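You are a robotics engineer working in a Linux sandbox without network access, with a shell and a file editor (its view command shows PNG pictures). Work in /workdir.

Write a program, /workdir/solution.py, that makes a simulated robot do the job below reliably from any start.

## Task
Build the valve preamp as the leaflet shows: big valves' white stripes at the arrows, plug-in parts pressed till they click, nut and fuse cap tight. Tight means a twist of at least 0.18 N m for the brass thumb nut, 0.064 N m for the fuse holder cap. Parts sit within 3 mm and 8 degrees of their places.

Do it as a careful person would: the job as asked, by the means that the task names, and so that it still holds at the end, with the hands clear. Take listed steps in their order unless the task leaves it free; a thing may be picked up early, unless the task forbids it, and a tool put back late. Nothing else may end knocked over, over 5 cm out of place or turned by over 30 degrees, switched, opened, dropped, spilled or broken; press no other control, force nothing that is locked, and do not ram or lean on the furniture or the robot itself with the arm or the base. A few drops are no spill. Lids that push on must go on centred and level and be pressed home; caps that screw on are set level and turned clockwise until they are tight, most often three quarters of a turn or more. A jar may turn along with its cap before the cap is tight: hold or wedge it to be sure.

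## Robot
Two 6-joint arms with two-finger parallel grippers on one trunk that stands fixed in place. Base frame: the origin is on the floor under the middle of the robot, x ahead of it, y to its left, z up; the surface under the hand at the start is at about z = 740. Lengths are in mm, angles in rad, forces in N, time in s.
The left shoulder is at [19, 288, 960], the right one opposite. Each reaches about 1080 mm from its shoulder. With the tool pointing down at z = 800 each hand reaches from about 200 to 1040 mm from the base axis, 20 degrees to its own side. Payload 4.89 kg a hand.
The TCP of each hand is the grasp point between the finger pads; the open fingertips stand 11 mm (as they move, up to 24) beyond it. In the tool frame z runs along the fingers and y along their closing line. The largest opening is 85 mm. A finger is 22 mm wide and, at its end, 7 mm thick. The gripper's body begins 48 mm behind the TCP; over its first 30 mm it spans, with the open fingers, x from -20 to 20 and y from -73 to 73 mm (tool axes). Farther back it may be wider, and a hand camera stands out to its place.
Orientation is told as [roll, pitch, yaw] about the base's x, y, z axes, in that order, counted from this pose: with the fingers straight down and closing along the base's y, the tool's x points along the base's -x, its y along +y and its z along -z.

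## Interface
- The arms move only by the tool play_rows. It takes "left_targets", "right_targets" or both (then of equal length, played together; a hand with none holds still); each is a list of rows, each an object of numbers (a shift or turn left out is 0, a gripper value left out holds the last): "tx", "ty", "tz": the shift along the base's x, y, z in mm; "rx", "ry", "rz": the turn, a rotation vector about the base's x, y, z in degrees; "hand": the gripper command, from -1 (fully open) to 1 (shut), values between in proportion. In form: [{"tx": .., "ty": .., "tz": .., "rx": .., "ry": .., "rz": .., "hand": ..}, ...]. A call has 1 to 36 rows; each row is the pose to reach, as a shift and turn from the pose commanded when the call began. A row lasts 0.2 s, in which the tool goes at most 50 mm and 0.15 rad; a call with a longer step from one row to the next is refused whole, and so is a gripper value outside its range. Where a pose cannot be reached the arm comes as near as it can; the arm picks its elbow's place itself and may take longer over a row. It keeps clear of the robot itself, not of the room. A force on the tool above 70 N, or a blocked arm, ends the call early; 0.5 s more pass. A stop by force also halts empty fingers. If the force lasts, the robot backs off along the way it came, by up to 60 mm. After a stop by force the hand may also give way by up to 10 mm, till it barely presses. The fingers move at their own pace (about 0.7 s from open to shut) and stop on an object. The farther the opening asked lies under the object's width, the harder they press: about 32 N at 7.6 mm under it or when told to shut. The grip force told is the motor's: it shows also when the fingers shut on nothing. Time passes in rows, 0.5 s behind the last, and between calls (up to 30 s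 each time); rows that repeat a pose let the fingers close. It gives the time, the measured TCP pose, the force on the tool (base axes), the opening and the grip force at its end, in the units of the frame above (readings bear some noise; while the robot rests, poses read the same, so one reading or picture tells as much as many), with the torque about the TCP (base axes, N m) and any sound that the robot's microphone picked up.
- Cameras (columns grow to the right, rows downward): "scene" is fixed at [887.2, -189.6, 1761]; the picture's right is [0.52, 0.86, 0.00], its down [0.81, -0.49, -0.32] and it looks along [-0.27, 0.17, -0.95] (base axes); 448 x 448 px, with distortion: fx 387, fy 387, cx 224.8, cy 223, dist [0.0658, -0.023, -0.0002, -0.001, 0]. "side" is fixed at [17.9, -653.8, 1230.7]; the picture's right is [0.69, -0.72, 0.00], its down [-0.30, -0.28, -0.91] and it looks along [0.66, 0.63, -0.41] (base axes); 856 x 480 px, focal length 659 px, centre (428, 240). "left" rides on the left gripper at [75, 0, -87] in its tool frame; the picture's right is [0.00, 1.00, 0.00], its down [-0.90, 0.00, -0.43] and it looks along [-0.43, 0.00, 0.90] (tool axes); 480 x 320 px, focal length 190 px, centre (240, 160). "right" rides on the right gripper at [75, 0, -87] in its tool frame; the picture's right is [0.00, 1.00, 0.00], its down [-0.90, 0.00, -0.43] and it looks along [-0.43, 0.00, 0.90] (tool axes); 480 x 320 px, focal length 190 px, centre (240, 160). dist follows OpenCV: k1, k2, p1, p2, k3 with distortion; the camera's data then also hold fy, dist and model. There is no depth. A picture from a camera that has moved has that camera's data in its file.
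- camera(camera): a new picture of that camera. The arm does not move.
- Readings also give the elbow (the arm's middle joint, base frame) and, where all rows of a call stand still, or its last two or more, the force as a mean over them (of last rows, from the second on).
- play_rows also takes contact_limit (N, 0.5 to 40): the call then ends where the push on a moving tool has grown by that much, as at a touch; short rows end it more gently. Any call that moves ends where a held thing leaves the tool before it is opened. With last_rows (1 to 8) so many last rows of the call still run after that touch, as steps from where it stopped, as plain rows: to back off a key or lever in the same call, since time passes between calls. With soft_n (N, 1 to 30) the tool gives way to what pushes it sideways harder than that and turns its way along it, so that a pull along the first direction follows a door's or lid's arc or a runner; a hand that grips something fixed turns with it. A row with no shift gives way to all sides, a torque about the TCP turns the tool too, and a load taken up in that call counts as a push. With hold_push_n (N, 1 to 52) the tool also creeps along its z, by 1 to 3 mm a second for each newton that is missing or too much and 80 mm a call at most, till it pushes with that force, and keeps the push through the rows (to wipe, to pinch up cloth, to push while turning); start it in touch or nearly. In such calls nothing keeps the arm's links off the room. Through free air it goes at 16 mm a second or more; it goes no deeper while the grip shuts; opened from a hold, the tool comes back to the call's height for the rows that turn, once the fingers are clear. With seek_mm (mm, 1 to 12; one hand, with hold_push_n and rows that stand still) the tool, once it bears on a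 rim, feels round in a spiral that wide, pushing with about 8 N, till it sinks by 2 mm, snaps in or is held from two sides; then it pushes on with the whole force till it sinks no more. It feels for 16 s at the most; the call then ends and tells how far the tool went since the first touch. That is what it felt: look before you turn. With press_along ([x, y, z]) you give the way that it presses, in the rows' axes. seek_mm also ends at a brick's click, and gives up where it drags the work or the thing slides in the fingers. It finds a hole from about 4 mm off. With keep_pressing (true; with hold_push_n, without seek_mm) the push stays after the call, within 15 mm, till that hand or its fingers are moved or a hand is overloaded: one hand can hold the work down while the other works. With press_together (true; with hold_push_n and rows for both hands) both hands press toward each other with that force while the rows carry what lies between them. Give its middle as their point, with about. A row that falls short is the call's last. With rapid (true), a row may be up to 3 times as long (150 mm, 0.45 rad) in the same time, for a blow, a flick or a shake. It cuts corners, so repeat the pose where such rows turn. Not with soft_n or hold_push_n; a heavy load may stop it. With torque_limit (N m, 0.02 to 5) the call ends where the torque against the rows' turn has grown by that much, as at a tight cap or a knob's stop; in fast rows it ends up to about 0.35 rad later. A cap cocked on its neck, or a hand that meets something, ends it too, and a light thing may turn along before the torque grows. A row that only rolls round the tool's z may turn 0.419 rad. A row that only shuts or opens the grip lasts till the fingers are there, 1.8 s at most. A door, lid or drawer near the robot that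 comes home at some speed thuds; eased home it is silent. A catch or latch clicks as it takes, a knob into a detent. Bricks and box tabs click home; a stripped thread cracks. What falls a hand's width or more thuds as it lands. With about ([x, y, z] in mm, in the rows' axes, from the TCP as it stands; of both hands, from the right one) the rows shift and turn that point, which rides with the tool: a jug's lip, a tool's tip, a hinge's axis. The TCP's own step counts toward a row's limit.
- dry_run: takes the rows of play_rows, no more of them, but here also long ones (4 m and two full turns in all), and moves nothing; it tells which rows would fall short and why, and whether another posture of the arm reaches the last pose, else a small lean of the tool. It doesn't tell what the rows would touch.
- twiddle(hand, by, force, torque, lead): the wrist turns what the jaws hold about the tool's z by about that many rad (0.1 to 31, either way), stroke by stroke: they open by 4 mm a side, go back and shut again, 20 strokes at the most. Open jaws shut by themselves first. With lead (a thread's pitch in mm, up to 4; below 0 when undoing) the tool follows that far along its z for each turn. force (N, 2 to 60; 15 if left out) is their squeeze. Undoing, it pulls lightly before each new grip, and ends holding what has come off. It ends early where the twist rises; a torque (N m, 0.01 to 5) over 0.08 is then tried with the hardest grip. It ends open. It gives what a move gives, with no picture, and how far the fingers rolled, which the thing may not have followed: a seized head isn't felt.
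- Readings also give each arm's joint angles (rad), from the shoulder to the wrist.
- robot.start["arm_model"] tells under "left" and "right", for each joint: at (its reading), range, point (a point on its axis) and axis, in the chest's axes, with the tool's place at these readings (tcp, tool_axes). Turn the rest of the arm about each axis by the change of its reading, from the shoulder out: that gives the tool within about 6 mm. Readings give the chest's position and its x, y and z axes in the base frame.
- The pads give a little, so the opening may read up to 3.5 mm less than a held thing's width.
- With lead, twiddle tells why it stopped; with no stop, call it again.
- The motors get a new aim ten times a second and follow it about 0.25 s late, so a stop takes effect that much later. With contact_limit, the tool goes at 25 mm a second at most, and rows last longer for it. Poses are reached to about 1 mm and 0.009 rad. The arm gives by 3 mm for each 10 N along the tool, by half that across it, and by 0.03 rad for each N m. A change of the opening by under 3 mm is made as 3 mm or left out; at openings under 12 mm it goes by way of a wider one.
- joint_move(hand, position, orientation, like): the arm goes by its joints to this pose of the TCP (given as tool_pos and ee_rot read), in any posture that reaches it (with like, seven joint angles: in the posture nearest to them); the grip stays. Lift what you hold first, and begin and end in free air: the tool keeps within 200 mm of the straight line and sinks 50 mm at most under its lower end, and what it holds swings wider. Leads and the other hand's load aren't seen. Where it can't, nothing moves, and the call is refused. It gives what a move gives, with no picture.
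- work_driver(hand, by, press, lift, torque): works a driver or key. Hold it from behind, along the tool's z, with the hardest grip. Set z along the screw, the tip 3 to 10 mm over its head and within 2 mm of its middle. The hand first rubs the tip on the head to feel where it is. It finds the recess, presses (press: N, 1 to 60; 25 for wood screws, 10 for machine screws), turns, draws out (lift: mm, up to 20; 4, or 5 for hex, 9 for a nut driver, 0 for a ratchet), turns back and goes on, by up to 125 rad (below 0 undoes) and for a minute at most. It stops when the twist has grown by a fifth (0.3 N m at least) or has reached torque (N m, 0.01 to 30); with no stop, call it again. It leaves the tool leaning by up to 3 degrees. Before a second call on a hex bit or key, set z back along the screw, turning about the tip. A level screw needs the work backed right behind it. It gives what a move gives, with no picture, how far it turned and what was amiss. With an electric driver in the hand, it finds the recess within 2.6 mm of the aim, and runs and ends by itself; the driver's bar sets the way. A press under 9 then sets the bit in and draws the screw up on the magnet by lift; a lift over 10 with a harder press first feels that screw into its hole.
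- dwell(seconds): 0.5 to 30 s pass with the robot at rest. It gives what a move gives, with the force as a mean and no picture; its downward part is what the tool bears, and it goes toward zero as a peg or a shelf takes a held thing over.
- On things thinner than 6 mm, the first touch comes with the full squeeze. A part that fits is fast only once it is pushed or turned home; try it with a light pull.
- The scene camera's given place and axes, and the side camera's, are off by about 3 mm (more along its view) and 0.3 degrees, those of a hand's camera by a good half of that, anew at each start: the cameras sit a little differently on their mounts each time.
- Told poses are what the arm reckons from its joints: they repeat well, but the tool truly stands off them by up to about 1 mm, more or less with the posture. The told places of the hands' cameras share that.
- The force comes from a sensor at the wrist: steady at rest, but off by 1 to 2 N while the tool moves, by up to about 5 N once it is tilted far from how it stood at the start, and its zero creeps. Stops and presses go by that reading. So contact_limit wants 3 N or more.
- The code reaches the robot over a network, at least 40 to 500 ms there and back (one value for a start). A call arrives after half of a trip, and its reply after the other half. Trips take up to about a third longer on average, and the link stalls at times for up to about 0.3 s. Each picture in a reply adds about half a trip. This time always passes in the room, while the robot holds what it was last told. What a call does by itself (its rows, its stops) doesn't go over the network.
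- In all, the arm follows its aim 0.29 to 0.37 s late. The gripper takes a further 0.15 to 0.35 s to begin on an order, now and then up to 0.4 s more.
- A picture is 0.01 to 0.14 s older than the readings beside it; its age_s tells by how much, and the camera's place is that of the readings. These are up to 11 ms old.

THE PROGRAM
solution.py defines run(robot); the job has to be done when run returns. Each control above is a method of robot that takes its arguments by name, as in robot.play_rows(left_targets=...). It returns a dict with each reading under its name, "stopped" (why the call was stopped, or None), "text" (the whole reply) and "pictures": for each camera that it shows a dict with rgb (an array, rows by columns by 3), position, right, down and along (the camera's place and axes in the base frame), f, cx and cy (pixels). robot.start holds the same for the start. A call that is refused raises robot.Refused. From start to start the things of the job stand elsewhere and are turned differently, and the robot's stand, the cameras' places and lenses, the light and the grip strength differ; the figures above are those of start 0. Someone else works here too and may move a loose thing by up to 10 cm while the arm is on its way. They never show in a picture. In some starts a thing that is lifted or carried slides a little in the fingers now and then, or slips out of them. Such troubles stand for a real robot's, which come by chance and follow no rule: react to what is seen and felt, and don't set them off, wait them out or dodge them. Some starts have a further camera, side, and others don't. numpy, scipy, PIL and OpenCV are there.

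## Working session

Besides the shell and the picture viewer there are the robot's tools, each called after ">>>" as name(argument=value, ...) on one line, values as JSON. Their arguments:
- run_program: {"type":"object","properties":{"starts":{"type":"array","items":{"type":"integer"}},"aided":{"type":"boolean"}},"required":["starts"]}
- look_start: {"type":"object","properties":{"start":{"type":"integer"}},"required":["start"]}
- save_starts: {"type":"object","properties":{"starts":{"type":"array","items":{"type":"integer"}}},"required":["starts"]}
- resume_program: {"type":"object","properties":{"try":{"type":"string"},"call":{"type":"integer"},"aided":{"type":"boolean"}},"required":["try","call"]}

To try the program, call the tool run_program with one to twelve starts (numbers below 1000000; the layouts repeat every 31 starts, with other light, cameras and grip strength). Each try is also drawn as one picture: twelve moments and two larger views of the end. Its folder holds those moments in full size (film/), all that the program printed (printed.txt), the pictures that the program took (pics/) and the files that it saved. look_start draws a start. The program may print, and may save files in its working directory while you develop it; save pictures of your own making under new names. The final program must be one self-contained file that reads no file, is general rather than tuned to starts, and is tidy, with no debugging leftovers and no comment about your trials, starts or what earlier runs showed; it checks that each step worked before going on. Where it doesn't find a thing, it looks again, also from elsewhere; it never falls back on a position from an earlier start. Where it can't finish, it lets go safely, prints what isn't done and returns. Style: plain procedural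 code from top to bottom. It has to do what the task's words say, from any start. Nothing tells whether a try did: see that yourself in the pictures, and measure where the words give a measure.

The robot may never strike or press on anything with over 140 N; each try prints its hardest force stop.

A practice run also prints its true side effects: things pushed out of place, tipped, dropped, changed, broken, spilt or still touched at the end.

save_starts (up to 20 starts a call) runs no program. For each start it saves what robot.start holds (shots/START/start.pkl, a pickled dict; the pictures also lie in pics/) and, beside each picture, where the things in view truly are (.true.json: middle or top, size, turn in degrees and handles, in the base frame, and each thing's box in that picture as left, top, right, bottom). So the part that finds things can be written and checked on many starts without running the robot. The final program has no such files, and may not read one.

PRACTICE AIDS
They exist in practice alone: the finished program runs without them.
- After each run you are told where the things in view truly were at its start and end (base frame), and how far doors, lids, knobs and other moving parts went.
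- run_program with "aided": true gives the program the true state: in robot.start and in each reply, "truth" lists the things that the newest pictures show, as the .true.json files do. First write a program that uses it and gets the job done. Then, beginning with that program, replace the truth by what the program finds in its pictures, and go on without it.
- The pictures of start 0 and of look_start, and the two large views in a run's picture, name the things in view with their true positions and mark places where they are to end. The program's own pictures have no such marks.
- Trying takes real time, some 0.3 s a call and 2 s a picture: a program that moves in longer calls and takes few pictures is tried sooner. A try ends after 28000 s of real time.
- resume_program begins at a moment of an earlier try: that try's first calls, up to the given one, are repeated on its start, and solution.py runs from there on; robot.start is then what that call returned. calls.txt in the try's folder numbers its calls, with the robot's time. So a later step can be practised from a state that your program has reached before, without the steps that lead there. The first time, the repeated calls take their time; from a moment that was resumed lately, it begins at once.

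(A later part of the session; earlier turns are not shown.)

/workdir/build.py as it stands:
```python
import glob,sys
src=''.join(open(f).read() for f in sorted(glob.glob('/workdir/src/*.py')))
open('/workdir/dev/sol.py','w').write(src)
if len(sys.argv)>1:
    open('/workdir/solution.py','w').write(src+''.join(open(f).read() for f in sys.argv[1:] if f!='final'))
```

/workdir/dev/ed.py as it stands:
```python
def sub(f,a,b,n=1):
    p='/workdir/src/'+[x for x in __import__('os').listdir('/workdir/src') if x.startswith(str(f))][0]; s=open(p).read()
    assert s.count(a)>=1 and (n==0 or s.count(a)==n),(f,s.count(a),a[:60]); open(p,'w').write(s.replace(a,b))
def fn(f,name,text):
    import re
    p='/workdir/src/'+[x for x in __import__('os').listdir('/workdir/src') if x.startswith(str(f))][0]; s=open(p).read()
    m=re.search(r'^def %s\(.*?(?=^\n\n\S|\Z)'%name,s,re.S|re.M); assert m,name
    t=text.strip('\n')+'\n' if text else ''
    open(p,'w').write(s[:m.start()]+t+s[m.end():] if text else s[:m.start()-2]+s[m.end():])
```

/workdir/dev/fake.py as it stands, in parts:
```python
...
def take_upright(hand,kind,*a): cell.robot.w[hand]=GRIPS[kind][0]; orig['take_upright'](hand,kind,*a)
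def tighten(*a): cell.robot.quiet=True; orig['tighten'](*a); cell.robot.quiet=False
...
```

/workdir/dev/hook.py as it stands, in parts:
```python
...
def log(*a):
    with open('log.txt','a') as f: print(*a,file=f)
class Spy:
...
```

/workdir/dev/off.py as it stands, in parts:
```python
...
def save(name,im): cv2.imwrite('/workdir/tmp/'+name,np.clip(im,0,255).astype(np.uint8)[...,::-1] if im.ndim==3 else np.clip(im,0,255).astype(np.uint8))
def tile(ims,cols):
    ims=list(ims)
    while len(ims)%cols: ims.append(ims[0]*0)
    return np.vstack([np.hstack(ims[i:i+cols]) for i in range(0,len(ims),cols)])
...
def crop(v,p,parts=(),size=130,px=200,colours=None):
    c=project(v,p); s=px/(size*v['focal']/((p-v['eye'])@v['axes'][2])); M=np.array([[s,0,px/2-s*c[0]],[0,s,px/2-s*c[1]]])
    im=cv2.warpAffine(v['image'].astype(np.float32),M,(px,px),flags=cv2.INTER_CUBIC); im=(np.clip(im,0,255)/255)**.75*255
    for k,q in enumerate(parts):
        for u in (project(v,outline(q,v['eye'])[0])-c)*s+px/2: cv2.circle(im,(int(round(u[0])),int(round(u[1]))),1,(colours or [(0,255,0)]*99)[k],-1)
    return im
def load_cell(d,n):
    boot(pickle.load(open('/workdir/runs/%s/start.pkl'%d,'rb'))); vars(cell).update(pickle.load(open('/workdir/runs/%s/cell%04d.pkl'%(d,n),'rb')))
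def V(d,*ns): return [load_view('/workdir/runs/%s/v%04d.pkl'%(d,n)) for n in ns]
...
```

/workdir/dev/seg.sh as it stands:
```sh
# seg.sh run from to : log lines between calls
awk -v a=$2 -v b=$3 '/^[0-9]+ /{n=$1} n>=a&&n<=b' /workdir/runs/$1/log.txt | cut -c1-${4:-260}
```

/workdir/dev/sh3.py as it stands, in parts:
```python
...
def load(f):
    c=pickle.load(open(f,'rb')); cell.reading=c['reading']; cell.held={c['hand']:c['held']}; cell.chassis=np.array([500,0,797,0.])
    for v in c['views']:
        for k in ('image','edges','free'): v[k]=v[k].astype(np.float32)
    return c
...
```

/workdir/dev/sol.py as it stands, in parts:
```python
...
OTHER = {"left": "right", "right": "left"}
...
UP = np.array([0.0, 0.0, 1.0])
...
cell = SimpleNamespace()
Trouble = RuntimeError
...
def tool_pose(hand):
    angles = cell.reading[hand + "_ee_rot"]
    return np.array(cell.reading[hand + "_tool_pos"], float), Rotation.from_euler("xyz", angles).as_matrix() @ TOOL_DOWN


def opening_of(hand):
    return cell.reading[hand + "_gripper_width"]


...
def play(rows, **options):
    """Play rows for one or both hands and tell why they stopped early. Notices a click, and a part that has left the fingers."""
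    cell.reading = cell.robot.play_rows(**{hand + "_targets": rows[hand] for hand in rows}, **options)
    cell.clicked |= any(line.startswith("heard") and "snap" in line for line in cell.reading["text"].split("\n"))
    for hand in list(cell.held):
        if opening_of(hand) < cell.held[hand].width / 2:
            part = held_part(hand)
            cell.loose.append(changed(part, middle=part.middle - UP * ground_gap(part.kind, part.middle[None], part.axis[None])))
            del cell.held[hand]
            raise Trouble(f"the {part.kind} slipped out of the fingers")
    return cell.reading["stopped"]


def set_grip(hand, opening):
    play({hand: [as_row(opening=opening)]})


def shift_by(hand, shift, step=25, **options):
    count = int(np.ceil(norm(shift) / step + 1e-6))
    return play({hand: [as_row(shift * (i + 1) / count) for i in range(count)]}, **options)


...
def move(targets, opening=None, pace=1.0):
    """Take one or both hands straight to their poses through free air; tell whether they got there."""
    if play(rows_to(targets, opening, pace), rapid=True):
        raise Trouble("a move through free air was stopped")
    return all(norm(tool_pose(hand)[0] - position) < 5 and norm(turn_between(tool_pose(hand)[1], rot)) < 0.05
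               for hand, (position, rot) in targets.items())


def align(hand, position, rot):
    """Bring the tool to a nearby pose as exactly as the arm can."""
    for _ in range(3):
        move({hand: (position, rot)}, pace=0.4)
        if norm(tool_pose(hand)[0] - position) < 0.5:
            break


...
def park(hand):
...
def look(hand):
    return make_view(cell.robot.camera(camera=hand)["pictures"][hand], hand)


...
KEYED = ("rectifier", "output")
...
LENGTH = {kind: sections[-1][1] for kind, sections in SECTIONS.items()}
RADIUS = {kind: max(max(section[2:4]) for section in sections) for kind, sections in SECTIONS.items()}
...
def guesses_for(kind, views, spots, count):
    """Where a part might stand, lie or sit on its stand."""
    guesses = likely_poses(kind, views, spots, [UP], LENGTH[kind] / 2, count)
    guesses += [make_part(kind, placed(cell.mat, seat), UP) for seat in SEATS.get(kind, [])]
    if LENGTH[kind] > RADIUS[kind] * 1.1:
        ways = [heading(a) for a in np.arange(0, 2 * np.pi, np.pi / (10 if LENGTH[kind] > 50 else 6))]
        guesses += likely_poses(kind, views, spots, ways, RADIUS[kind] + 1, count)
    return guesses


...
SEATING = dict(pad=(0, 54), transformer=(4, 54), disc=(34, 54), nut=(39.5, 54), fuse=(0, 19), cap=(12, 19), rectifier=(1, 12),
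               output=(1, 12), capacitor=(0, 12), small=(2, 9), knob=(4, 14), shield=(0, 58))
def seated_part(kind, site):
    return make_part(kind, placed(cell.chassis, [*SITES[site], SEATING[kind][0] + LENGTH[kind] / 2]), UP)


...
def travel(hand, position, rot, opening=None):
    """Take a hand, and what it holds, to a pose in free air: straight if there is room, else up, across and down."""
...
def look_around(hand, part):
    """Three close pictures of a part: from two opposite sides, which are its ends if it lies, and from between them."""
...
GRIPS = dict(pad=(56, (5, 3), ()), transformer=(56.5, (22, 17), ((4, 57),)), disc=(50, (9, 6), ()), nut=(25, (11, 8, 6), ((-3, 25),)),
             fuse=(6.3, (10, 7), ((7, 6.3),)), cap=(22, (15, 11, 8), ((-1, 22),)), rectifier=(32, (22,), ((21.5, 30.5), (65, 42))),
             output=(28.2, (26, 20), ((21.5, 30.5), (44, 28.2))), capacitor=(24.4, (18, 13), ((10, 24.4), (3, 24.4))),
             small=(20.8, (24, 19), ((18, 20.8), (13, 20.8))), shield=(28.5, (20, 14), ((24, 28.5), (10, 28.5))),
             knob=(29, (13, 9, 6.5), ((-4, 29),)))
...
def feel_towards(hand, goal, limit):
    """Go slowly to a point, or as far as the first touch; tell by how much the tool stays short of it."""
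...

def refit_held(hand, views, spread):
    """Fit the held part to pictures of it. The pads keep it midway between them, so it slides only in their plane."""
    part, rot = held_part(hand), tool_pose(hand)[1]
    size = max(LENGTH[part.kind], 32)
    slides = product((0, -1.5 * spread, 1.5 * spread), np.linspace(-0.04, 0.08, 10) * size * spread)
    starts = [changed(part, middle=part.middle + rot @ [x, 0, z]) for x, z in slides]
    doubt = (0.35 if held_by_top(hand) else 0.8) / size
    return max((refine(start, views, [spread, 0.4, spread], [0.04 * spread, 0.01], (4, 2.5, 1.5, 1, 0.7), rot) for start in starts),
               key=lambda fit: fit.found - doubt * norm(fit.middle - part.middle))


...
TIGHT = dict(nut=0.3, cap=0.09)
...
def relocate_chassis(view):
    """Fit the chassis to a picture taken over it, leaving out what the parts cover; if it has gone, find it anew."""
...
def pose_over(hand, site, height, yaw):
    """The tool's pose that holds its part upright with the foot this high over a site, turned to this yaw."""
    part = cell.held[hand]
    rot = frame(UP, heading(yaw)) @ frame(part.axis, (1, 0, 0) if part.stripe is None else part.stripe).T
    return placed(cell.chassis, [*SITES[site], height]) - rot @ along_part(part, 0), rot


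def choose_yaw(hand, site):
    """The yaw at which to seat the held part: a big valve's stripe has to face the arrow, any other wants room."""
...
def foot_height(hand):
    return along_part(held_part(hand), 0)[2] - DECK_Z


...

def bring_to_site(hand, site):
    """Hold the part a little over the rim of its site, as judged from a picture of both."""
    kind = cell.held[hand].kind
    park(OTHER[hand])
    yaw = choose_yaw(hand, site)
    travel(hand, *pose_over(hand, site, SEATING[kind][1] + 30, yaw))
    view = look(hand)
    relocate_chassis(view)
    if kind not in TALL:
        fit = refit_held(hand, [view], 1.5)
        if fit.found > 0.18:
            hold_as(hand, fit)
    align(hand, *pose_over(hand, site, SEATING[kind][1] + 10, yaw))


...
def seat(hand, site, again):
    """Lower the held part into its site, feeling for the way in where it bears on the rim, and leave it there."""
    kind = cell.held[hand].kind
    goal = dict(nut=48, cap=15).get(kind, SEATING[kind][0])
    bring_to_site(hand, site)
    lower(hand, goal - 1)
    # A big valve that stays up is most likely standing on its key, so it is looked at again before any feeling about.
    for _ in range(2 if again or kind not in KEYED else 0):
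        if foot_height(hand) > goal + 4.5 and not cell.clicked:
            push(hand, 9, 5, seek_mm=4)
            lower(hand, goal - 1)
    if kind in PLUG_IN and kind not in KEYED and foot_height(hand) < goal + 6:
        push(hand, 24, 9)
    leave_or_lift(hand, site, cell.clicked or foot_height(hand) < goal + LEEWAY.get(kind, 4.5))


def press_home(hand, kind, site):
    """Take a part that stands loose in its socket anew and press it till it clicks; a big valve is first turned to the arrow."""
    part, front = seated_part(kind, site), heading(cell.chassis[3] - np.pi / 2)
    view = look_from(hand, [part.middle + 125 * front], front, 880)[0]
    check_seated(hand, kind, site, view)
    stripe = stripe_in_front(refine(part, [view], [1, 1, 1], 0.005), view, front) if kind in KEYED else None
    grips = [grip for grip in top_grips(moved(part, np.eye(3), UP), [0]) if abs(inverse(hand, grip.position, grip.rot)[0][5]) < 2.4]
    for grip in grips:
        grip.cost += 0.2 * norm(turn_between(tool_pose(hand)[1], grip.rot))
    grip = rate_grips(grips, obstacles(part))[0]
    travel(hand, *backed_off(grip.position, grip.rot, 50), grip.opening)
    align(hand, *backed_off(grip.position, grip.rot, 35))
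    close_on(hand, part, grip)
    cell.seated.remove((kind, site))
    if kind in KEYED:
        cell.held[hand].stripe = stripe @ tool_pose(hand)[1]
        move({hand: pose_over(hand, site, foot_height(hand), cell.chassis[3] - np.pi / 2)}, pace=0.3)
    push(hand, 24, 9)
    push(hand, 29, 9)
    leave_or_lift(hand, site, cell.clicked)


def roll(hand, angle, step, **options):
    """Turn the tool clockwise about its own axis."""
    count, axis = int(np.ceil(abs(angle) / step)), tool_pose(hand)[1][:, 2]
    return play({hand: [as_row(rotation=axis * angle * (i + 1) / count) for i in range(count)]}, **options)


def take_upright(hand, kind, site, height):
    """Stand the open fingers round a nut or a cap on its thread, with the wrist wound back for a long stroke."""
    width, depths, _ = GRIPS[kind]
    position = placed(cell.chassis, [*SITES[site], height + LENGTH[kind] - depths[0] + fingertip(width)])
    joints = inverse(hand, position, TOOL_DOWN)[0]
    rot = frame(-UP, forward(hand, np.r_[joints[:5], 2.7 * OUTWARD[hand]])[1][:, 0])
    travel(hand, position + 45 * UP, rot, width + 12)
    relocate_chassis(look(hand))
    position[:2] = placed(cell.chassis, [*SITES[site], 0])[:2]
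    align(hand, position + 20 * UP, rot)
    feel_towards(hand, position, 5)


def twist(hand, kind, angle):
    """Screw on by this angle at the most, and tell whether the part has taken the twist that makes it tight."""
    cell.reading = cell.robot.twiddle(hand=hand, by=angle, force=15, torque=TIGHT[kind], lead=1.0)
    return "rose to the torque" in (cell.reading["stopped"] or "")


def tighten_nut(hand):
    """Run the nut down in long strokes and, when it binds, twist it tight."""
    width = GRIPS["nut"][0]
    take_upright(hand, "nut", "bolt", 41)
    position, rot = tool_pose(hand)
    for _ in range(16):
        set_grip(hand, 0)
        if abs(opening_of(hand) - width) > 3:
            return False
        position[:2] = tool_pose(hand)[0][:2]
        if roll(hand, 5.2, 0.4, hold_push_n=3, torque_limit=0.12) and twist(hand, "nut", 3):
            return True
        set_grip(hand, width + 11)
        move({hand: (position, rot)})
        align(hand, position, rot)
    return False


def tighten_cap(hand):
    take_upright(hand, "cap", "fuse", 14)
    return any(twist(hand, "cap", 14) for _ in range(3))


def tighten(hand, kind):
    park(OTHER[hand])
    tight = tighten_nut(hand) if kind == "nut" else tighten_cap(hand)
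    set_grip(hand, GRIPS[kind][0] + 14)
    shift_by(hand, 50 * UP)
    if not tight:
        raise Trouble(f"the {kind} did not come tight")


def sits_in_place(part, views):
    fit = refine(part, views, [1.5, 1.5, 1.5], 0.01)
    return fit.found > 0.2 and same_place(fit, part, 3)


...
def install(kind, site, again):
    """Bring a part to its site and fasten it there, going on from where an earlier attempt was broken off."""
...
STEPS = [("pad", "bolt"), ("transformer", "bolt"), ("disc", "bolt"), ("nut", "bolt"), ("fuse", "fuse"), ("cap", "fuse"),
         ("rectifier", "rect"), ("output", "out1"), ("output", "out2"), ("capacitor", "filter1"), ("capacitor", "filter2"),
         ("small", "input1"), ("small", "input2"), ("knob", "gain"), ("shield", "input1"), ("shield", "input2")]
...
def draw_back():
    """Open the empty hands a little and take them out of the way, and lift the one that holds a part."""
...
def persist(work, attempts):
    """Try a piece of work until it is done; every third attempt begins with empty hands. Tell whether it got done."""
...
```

```bash
cd /workdir; bash dev/seg.sh 016_start153 104 135 200 | grep -v -E 'camera|dry_run|look_from' | head -42; echo -----125; bash dev/seg.sh 016_start125 108 190 200 | grep  -E '^#|STOP|heard' | head -30; echo ----130;  bash dev/seg.sh 016_start130 117 175 200 | grep  -E '^#|STOP|heard' | head -30
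```

```text
# loose 15 missed []
# grip transformer left room 7.0 gap 7 lean 0 score 1.95 ev 0.00 est [376.1 180.8 764.7] tilt 0.0 true [375.0, 181.0, 764.0] tilt 0 yaw 9.0 err [ 1.1 -0.2  0.7]
106  take/travel/move  t 148.4 real 273  
      l [376.5, 180.8, 818.7] [0.003, -0.005, 0.518] F [-0.5, 0.8, 0.5] T [-0.1, -0.05, 0.0] w 70.7 0.1
108  close_on/feel_towards/shift_by {'contact_limit': 6} t 151.1 real 276  
      l [375.9, 180.8, 777.3] [0.003, -0.005, 0.516] F [0.3, 0.2, 0.8] T [-0.01, 0.04, 0.02] w 70.7 0.1
109  g/close_on/set_grip  t 153.1 real 280  
      l [375.5, 181.1, 777.3] [0.003, -0.004, 0.516] F [0.7, -0.2, 0.3] T [0.05, -0.02, -0.02] w 57.4 27.1
# close_on  left transformer intool [-0.4 -0.  12.6] [ -0.3   0.  -57.3] foot -47.3 est [375.9 181.3 764.7] tilt 0.2 true [375.0, 181.0, 764.0] tilt 0 yaw 9.0 err [0.9 0.3 0.7] errtool [-0.9 -0.1 -0.7
110  g/take/shift_by  t 155.1 real 282  
      l [375.7, 180.7, 837.1] [0.003, -0.005, 0.516] F [-0.2, 0.5, -4.2] T [-0.05, -0.01, -0.02] w 57.4 27.4
# take  left transformer intool [-0.4 -0.  12.6] [ -0.3   0.  -57.3] foot 12.5 est [376.1 180.9 824.5] tilt 0.2 true [375.0, 180.0, 824.0] tilt 0 yaw 9.0 err [1.1 0.9 0.5] errtool [-1.4  0.3 -0.5]
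111  bring_to_site/travel/move  t 156.7 real 285 STOP stopped in row 2 (left hand): the held thing left the tool 
      l [375.6, 180.7, 860.5] [0.001, -0.004, 0.516] F [-0.3, 0.0, 0.1] T [0.0, -0.02, 0.0] w 38.9 2.0
#! TROUBLE in bring_to_site a move through free air was stopped
112  persist/draw_back/shift_by  t 158.2 real 287  
      l [375.4, 181.0, 960.1] [0.001, -0.005, 0.516] F [-0.1, -0.1, -0.3] T [0.02, 0.01, -0.01] w 0.0 20.3
113  persist/draw_back/set_grip  t 159.6 real 288  
      l [375.6, 181.0, 960.1] [0.001, -0.004, 0.516] F [-0.5, -0.5, -0.2] T [0.08, -0.06, -0.02] w 11.8 0.0
114  draw_back/park/move  t 160.8 real 288  
      l [375.6, 181.0, 999.7] [0.001, -0.005, 0.516] F [-0.1, 0.0, -0.3] T [0.01, 0.0, 0.01] w 11.8 0.1
115  draw_back/park/move  t 163.0 real 290  
      l [429.6, 519.2, 1080.2] [-0.001, 0.0, 0.0] F [-0.5, -0.1, 0.3] T [0.02, -0.06, 0.0] w 11.8 0.0
#### install transformer bolt call 115 t 163.0
      l [308.8, 228.2, 849.9] [0.002, 0.002, 1.571] F [0.0, 0.1, 0.7] T [0.01, 0.02, -0.01] w 85.1 0.1
      l [466.6, 235.4, 849.7] [0.004, 0.003, 1.569] F [-0.7, 0.3, -0.2] T [-0.04, -0.06, 0.0] w 85.1 0.0
      l [375.5, 161.2, 850.2] [-0.007, -0.007, 1.562] F [0.1, 0.2, 0.2] T [0.0, 0.03, 0.0] w 85.1 0.0
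# loose 15 missed []
# grip transformer left room 7.0 gap 7 lean 0 score 1.91 ev 0.00 est [376.3 181.7 764.7] tilt 0.0 true [376.0, 181.0, 764.0] tilt 0 yaw 13.0 err [0.3 0.7 0.7]
123  take/travel/move  t 173.9 real 311  
      l [376.7, 182.0, 817.7] [0.003, 0.001, 0.523] F [0.0, 0.0, 0.7] T [0.01, 0.02, 0.01] w 70.3 0.0
125  close_on/feel_towards/shift_by {'contact_limit': 6} t 176.5 real 314  
      l [376.5, 181.8, 778.2] [0.003, 0.002, 0.525] F [0.1, 0.3, 0.6] T [-0.03, 0.03, 0.01] w 70.3 0.0
126  g/close_on/set_grip  t 178.6 real 318  
      l [376.7, 181.6, 778.3] [0.002, 0.002, 0.525] F [-0.5, 0.4, 1.1] T [-0.09, -0.05, 0.05] w 56.2 28.1
# close_on  left transformer intool [ 0.3  0.  13.6] [  0.1   0.  -57.3] foot -47.3 est [376.4 181.5 764.7] tilt 0.1 true [376.0, 181.0, 764.0] tilt 0 yaw 13.0 err [0.4 0.5 0.7] errtool [-0.6  0.2 -0.
127  g/take/shift_by  t 180.6 real 320  
      l [376.0, 181.6, 837.7] [0.002, 0.002, 0.525] F [0.0, 0.2, -4.2] T [0.0, 0.0, 0.0] w 56.2 28.0
# take  left transformer intool [ 0.3  0.  13.6] [  0.1   0.  -57.3] foot 12.1 est [375.7 181.5 824.1] tilt 0.1 true [375.0, 181.0, 824.0] tilt 0 yaw 13.0 err [0.7 0.5 0.1] errtool [-0.9  0.  -0.1]
128  show/travel/move  t 184.7 real 325  
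      l [470.2, -0.3, 939.6] [0.614, -0.52, -2.525] F [-0.2, -0.1, -2.5] T [0.2, -0.05, 0.02] w 56.2 28.3
129  show/travel/move  t 187.1 real 328  
-----125
# grip transformer right room 7.0 gap 7 lean 11 score 2.17 ev 0.00 est [256.2 240.2 761.1] tilt 13.2 true [256.0, 241.0, 762.0] tilt 15 yaw -60.0 err [ 0.2 -0.8 -0.9]
# close_on  right transformer intool [-2.   0.  14.5] [-23.4  -0.  -52.3] foot -50.5 est [256.5 240.8 761.1] tilt 13.2 true [256.0, 241.0, 763.0] tilt 9 yaw -61.0 err [ 0.5 -0.2 -1.9] errtool [0.9 0. 
163  g/take/shift_by  t 165.3 real 335 STOP stopped in row 6 (right hand): the held thing left the tool 
# take  right transformer intool [-2.   0.  14.5] [-23.4  -0.  -52.3] foot 8.3 est [256.3 240.8 819.9] tilt 13.2 true [249.0, 253.0, 761.0] tilt 13 yaw -78.0 err [  7.3 -12.2  58.9] errtool [  0.7   4
#! TROUBLE in bring_to_site the transformer slipped out of the fingers
#### install transformer bolt call 167 t 173.3
# loose 15 missed []
# grip transformer right room 7.0 gap 7 lean 12 score 1.85 ev 0.00 est [247.6 252.9 755.2] tilt 0.0 true [249.0, 253.0, 761.0] tilt 13 yaw -78.0 err [-1.4 -0.1 -5.8]
# close_on  right transformer intool [-0.8  0.  14.1] [-11.8   0.  -56.1] foot -56.8 est [247.6 252.9 755.2] tilt 0.1 true [249.0, 253.0, 761.0] tilt 12 yaw -77.0 err [-1.4 -0.1 -5.8] errtool [-0.1  0
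# take  right transformer intool [-0.8  0.  14.1] [-11.8   0.  -56.1] foot 2.7 est [248.  252.7 814.7] tilt 0.1 true [249.0, 253.0, 820.0] tilt 13 yaw -77.0 err [-1.  -0.3 -5.3] errtool [0.2 0.3 5.4]
----130
#### install transformer bolt call 118 t 159.1
# loose 15 missed []
# grip transformer left room 7.0 gap 7 lean 4 score 1.93 ev 0.00 est [328.7 239.3 765.1] tilt 4.4 true [329.0, 238.0, 764.0] tilt 0 yaw 162.0 err [-0.3  1.3  1.1]
# close_on  left transformer intool [-0.1  0.  14.1] [ -0.1  -0.  -57.3] foot -46.8 est [328.8 239.  765.1] tilt 3.9 true [328.0, 239.0, 765.0] tilt 2 yaw 165.0 err [0.8 0.  0.1] errtool [-0.7 -0.4 -0
130  g/take/shift_by  t 176.4 real 327 STOP stopped in row 5 (left hand): the held thing left the tool 
# take  left transformer intool [-0.1  0.  14.1] [ -0.1  -0.  -57.3] foot -0.2 est [328.3 239.5 811.7] tilt 4.3 true [327.0, 240.0, 764.0] tilt 0 yaw 165.0 err [ 1.3 -0.5 47.7] errtool [ -0.6   2.5 -4
#! TROUBLE in show the transformer slipped out of the fingers
#### install transformer bolt call 134 t 185.8
# loose 15 missed ['transformer']
#! TROUBLE in install the transformer has moved
#### install transformer bolt call 147 t 203.0
# loose 15 missed ['transformer']
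```

```bash
cd /workdir/dev; cat > own.py <<'E'
import glob,re,numpy as np,sys
np.set_printoptions(precision=1,suppress=True)
out={}
for d in sorted(glob.glob('/workdir/runs/%s_*'%sys.argv[1])):
    L=open(d+'/log.txt').read().split('\n'); last={}
    for l in L:
        m=re.match(r'# (\w+) \w* *(left|right) (\w+) intool \[([^]]*)\].*errtool \[([^]]*)\]',l)
        if m:
            tag,h,kind=m.group(1,2,3); e=np.array(m.group(5).split(),float)
            if tag=='bring_to_site' and np.abs(e).max()<25: out.setdefault(kind,[]).append(np.r_[last[h],e])
            last[h]=e
for k,a in out.items():
    a=np.array(a); print('%-12s'%k,len(a),'before mean',a[:,:3].mean(0),'sd',a[:,:3].std(0),'max',np.abs(a[:,:3]).max(0),' after',a[:,3:].mean(0),a[:,3:].std(0),np.abs(a[:,3:]).max(0))
E
python3 own.py 015; echo; python3 own.py 016
```

```text
pad          15 before mean [-0.2  0.1  0.6] sd [1.  0.3 0.9] max [2.5 0.6 1.8]  after [-0.9 -0.   1.5] [0.8 0.3 0.5] [2.4 0.8 2.5]
transformer  12 before mean [-0.1 -0.  -1.3] sd [1.  0.3 1. ] max [2.6 0.4 3.6]  after [ 0.4 -0.2 -1.3] [0.7 0.4 0.5] [1.7 0.9 2.3]
disc         12 before mean [ 0.1 -0.1  1.1] sd [0.5 0.3 0.4] max [1.  0.6 2. ]  after [-0.4 -0.1  1.6] [1.  0.3 0.9] [1.8 0.6 3.2]
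nut          12 before mean [0.1 0.2 0.2] sd [0.6 0.4 0.3] max [1.  1.1 0.7]  after [-0.3 -0.1  0.8] [0.6 0.4 0.7] [1.2 0.7 2. ]
fuse         12 before mean [ 0.1 -0.1 -0.2] sd [0.6 0.5 1.3] max [1.8 0.9 3.7]  after [-0.  -0.1 -0.1] [0.8 0.3 1.1] [1.6 0.6 3.2]
cap          12 before mean [ 0.1  0.  -0.2] sd [0.7 0.4 0.4] max [1.5 0.9 0.8]  after [-1.3  0.1  1.3] [0.9 0.5 1.2] [3.  1.1 3.3]
rectifier    13 before mean [ 0.1 -0.1 -1.5] sd [0.5 0.5 3.1] max [ 1.2  1.  11.9]  after [ 0.  -0.  -2.8] [0.5 0.4 3.9] [ 0.9  0.7 12. ]
output       23 before mean [ 0.  -0.2 -0.4] sd [0.4 0.5 0.7] max [0.9 1.1 1.4]  after [-0.1 -0.1 -0.5] [0.4 0.5 0.8] [0.8 0.8 2.3]
capacitor    22 before mean [ 0.1  0.  -0.7] sd [0.3 0.5 0.9] max [0.7 1.  2.2]  after [-0.1  0.1 -0.6] [0.5 0.3 0.7] [0.9 0.7 2. ]
small        22 before mean [0.1 0.1 0. ] sd [0.5 0.6 0.5] max [1.4 1.2 1.5]  after [ 0.1  0.1 -0.1] [0.5 0.5 0.6] [0.9 1.  1.6]
shield       22 before mean [ 0.1 -0.1  0.3] sd [0.5 0.5 0.6] max [1.1 1.1 1.4]  after [ 0.2 -0.2  0.3] [0.5 0.4 0.7] [1.2 1.7 1.4]

pad          12 before mean [-0.1  0.1  1.1] sd [0.6 0.4 0.4] max [1.3 1.1 1.7]  after [-0.5  0.2  1.2] [0.7 0.6 0.8] [1.7 1.  2.5]
transformer  12 before mean [-0.1 -0.  -0.5] sd [0.9 0.3 0.6] max [1.5 0.6 1.6]  after [ 0.8 -0.  -1. ] [0.7 0.6 0.7] [1.9 1.2 2. ]
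disc         12 before mean [-0.   0.1  1.1] sd [0.8 0.4 0.4] max [1.6 1.  1.9]  after [0.4 0.2 1.1] [0.9 0.3 0.7] [1.8 0.7 2. ]
nut          12 before mean [-0.4  0.   0.2] sd [1.1 0.3 0.7] max [3.2 0.6 2.2]  after [-0.6  0.1  1.3] [0.9 0.6 1. ] [2.3 1.3 3.5]
fuse         11 before mean [ 0.1  0.2 -0.2] sd [0.4 0.4 0.4] max [0.7 0.9 0.8]  after [-0.1 -0.2 -0.4] [0.5 0.6 0.6] [1.2 1.1 1.2]
cap          11 before mean [ 0.3 -0.  -0.4] sd [0.7 0.5 0.7] max [1.4 1.1 1.6]  after [-1.2  0.1  1.5] [1.1 0.6 1.1] [3.2 1.5 3.1]
rectifier    11 before mean [ 0.3 -0.2 -0.4] sd [0.4 0.4 0.5] max [1.1 1.1 1.4]  after [ 0.1 -0.  -0.4] [0.7 0.4 0.6] [1.7 0.8 1.4]
output       23 before mean [ 0.2  0.  -0.2] sd [0.5 0.5 0.8] max [1.3 1.  1.8]  after [ 0.1 -0.2 -0.4] [0.5 0.4 0.9] [1.3 0.9 1.9]
capacitor    22 before mean [ 0.1  0.1 -0.8] sd [0.4 0.4 0.9] max [0.9 0.8 2.4]  after [-0.1 -0.1 -0.8] [0.4 0.4 0.9] [1.2 1.1 3.4]
small        22 before mean [-0.1  0.1 -1.3] sd [0.5 0.5 1.1] max [1.1 1.3 3.3]  after [-0.   0.3 -1.5] [0.5 0.5 1.2] [1.  1.2 3.9]
shield       22 before mean [0.4 0.  0.7] sd [1.2 0.5 1.6] max [4.1 1.2 6.5]  after [0.3 0.2 0.9] [1.2 0.5 1.8] [4.8 1.1 6.2]
knob         1 before mean [-0.5 -0.1  0.6] sd [0. 0. 0.] max [0.5 0.1 0.6]  after [ 0.  -0.9  0.6] [0. 0. 0.] [0.  0.9 0.6]
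```

```bash
cd /workdir/dev; cat > t33.py <<'E'
from off import *
load_cell('016_start126',198)
vs=V('016_start126',190,200)
for v in vs: print([t for t in v['truth'] if 'nut' in t['name']])
t=[t for t in vs[1]['truth'] if 'nut' in t['name']][0]
save('a.png',tile([crop(v,np.array(t['centre']),[],130,400) for v in vs],2))
E
python3 t33.py; head -5 ../runs/016_start126/calls.txt; sed -n '195,200p' ../runs/016_start126/calls.txt | cut -c1-150
```

```text
[{'name': 'brass thumb nut', 'centre': [731.0, 46.0, 809.0], 'size': [26.0, 26.0, 13.0], 'yaw': 166.0, 'tilt': 90, 'foot_top_z': [792.0, 826.0]}]
[{'name': 'brass thumb nut', 'centre': [731.0, 46.0, 809.0], 'size': [26.0, 26.0, 13.0], 'yaw': 166.0, 'tilt': 90, 'foot_top_z': [792.0, 826.0]}]
1 2.3 s play_rows
2 4.7 s play_rows
3 5.0 s camera
4 7.3 s play_rows
5 7.6 s camera
195 352.9 s play_rows
196 354.4 s play_rows
197 355.9 s play_rows
198 359.2 s play_rows
199 362.8 s play_rows
200 363.1 s camera
```

```bash
cd /workdir/dev; python3 - <<'E'
from ed import *
sub('50','if LENGTH[kind] > RADIUS[kind] * 1.1:','if LENGTH[kind] > RADIUS[kind]:')
sub('10','''        if opening_of(hand) < cell.held[hand].width / 2:
''','''        if opening_of(hand) < cell.held[hand].width / 2 or f"({hand} hand): the held thing left" in (cell.reading["stopped"] or ""):
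''')
fn('80','bring_to_site','''def bring_to_site(hand, site):
    """Hold the part a little over the rim of its site, as judged from a picture of the chassis."""
    kind = cell.held[hand].kind
    park(OTHER[hand])
    yaw = choose_yaw(hand, site)
    travel(hand, *pose_over(hand, site, SEATING[kind][1] + 30, yaw))
    relocate_chassis(look(hand))
    align(hand, *pose_over(hand, site, SEATING[kind][1] + 10, yaw))
''')
sub('80','''    for _ in range(2 if again or kind not in KEYED else 0):
        if foot_height(hand) > goal + 4.5 and not cell.clicked:
''','''    for count in range(2 if again or kind not in KEYED else 0):
        if foot_height(hand) > goal + 4.5 or (kind in TIGHT and count == 0):
''')
fn('80','tighten_nut','''def tighten_nut(hand):
    """Run the nut down in long strokes and, when it binds, twist it tight."""
    position, rot = tool_pose(hand)
    for _ in range(16):
        position[:2] = tool_pose(hand)[0][:2]
        if roll(hand, 5.2, 0.4, hold_push_n=3, torque_limit=0.12) and twist(hand, "nut", 3):
            return True
        set_grip(hand, GRIPS["nut"][0] + 11)
        move({hand: (position, rot)})
        align(hand, position, rot)
        set_grip(hand, 0)
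    return False
''')
fn('80','tighten_cap','')
fn('80','tighten','''def tighten(hand, kind, site):
    """Screw the nut or the cap tight, if the fingers find it on its thread."""
    park(OTHER[hand])
    take_upright(hand, kind, site, dict(nut=41, cap=14)[kind])
    there = abs(opening_of(hand) - GRIPS[kind][0]) < 3
    tight = there and (tighten_nut(hand) if kind == "nut" else any(twist(hand, "cap", 14) for _ in range(3)))
    set_grip(hand, GRIPS[kind][0] + 14)
    shift_by(hand, 50 * UP)
    if not there:
        count_as_loose(kind, site)
    if not tight:
        raise Trouble(f"the {kind} did not come tight")
''')
sub('80','''    align(hand, position + 20 * UP, rot)
    feel_towards(hand, position, 5)
''','''    align(hand, position + 20 * UP, rot)
    feel_towards(hand, position, 5)
    set_grip(hand, 0)
''')
sub('80','"""Stand the open fingers round a nut or a cap on its thread,','"""Take hold of a nut or a cap on its thread,')
fn('80','check_seated','''def count_as_loose(kind, site):
    cell.seated.remove((kind, site))
    cell.loose.append(seated_part(kind, site))


def check_seated(hand, kind, site, view):
    """See that a part sits in its place, in this picture or else in closer ones."""
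    part = seated_part(kind, site)
    if not sits_in_place(part, [view]) and not sits_in_place(part, look_around(hand, part)):
        count_as_loose(kind, site)
        raise Trouble(f"the {kind} did not stay in its place")
''')
sub('80','        tighten(hand, kind)\n','        tighten(hand, kind, site)\n')
sub('75','def refit_held(hand, views, spread):','def refit_held(hand, views, spread):')
E
cat > resume.py <<'E'


# ---- dev: resume from a saved state
def run(robot):
    d,n=open('/workdir/tmp/resume.txt').read().split()[:2]
    st=_pk.load(open('/workdir/runs/%s/start.pkl'%d,'rb')); _pk.dump(st,open('start.pkl','wb'))
    vars(cell).update(_pk.load(open('/workdir/runs/%s/cell%04d.pkl'%(d,int(n)),'rb')))
    cell.robot=Spy(robot); cell.robot.n=int(n); cell.reading=robot.start
    stop=int(open('/workdir/tmp/resume.txt').read().split()[2])
    last=[l for l in open('/workdir/runs/%s/log.txt'%d) if l.startswith('#### install') and ' call %s '%n in l][0].split()[2:4]
    undone=STEPS[STEPS.index(tuple(last)):][:stop]
    try:
        while undone and persist(lambda again: install(*undone[0], again), 8): undone.pop(0)
        draw_back()
    except BaseException:
        log('#! CRASH',_tb.format_exc()); print(_tb.format_exc()[-400:])
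    log('#### end t',cell.reading.get('t')); print(undone)
E
cd ..; echo "016_start126 198 3" > tmp/resume.txt; python3 build.py dev/hook.py dev/wrap.py dev/resume.py; cd dev; python3 fake.py 62 | cut -c1-150
```

```text
t62 sim 1085 real 85
   pad[seat/lower/feel_towards] hits left| -3 at [704.6  91.  815. ]
   disc[seat/lower/feel_towards] hits left| -1 at [704.6  91.  848.2]
```

>>> resume_program(try="016_start126", call=198, aided=true)

```text
start 126: the program ran to its end; ended at 881 s after 231 calls; force stops 0; side effects: none; picture: runs/017_start126/film.png
truly, at the start (base frame, mm): preamp chassis middle [681.0, -40.0, 800.0], turned -135.0 degrees; rubber transformer pad middle [889.0, 63.0, 763.0], turned -135.0 degrees; ring transformer middle [887.0, 162.0, 764.0], turned 48.0 degrees; steel clamp disc middle [960.0, 134.0, 764.0], turned -135.0 degrees; cartridge fuse middle [645.0, 123.0, 765.0], turned -135.0 degrees; brass thumb nut middle [886.0, 260.0, 755.0], turned -167.0 degrees; rectifier valve middle [476.0, -272.0, 768.0], turned 149.0 degrees; output valve middle [541.0, -172.0, 764.0], turned -154.0 degrees; output valve middle [437.0, -371.0, 764.0], turned -146.0 degrees; small input valve middle [515.0, -178.0, 779.0], turned -135.0 degrees; valve shield middle [504.0, -336.0, 780.0], turned 140.0 degrees; small input valve middle [444.0, -173.0, 759.0], turned 21.0 degrees; valve shield middle [453.0, -31.0, 780.0], turned -177.0 degrees; filter capacitor middle [1006.0, 180.0, 771.0], turned 141.0 degrees; filter capacitor middle [772.0, 191.0, 771.0], turned 120.0 degrees; fuse holder cap middle [552.0, 66.0, 761.0], turned -126.0 degrees
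truly, at the end (base frame, mm): preamp chassis middle [681.0, -40.0, 800.0], turned -135.0 degrees; rubber transformer pad middle [782.0, 2.0, 799.0], turned -149.0 degrees; ring transformer middle [781.0, 1.0, 816.0], turned 18.0 degrees; steel clamp disc middle [782.0, 1.0, 834.0], turned -161.0 degrees; cartridge fuse middle [737.0, 74.0, 813.0], turned -165.0 degrees; brass thumb nut middle [781.0, 1.0, 843.0], turned -171.0 degrees; rectifier valve middle [475.0, -272.0, 768.0], turned 149.0 degrees; output valve middle [541.0, -172.0, 764.0], turned -154.0 degrees; output valve middle [368.0, -198.0, 764.0], turned -151.0 degrees; small input valve middle [515.0, -178.0, 779.0], turned -135.0 degrees; valve shield middle [504.0, -336.0, 780.0], turned 140.0 degrees; small input valve middle [444.0, -173.0, 759.0], turned 21.0 degrees; valve shield middle [453.0, -31.0, 780.0], turned -177.0 degrees; filter capacitor middle [1006.0, 180.0, 771.0], turned 141.0 degrees; filter capacitor middle [772.0, 191.0, 771.0], turned 120.0 degrees; fuse holder cap middle [737.0, 74.0, 821.0], turned -138.0 degrees
the nut did not come tight
the nut has moved
[]
```

```bash
cd /workdir && wc -l src/*.py && ls runs | tail -30
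```

```text
  263 src/10_base.py
  116 src/20_pictures.py
  121 src/30_bench.py
  125 src/40_parts.py
  310 src/50_finding.py
  100 src/60_room.py
  287 src/70_taking.py
  123 src/75_in_hand.py
  212 src/80_fitting.py
   69 src/90_job.py
 1726 total
014_start116
014_start117
014_start93
014_start96
014_start98
015_start128
015_start133
015_start134
015_start136
015_start137
015_start139
015_start141
015_start144
015_start145
015_start146
015_start149
015_start150
016_start125
016_start126
016_start130
016_start133
016_start137
016_start143
016_start147
016_start151
016_start152
016_start153
016_start154
016_start96
017_start126
```

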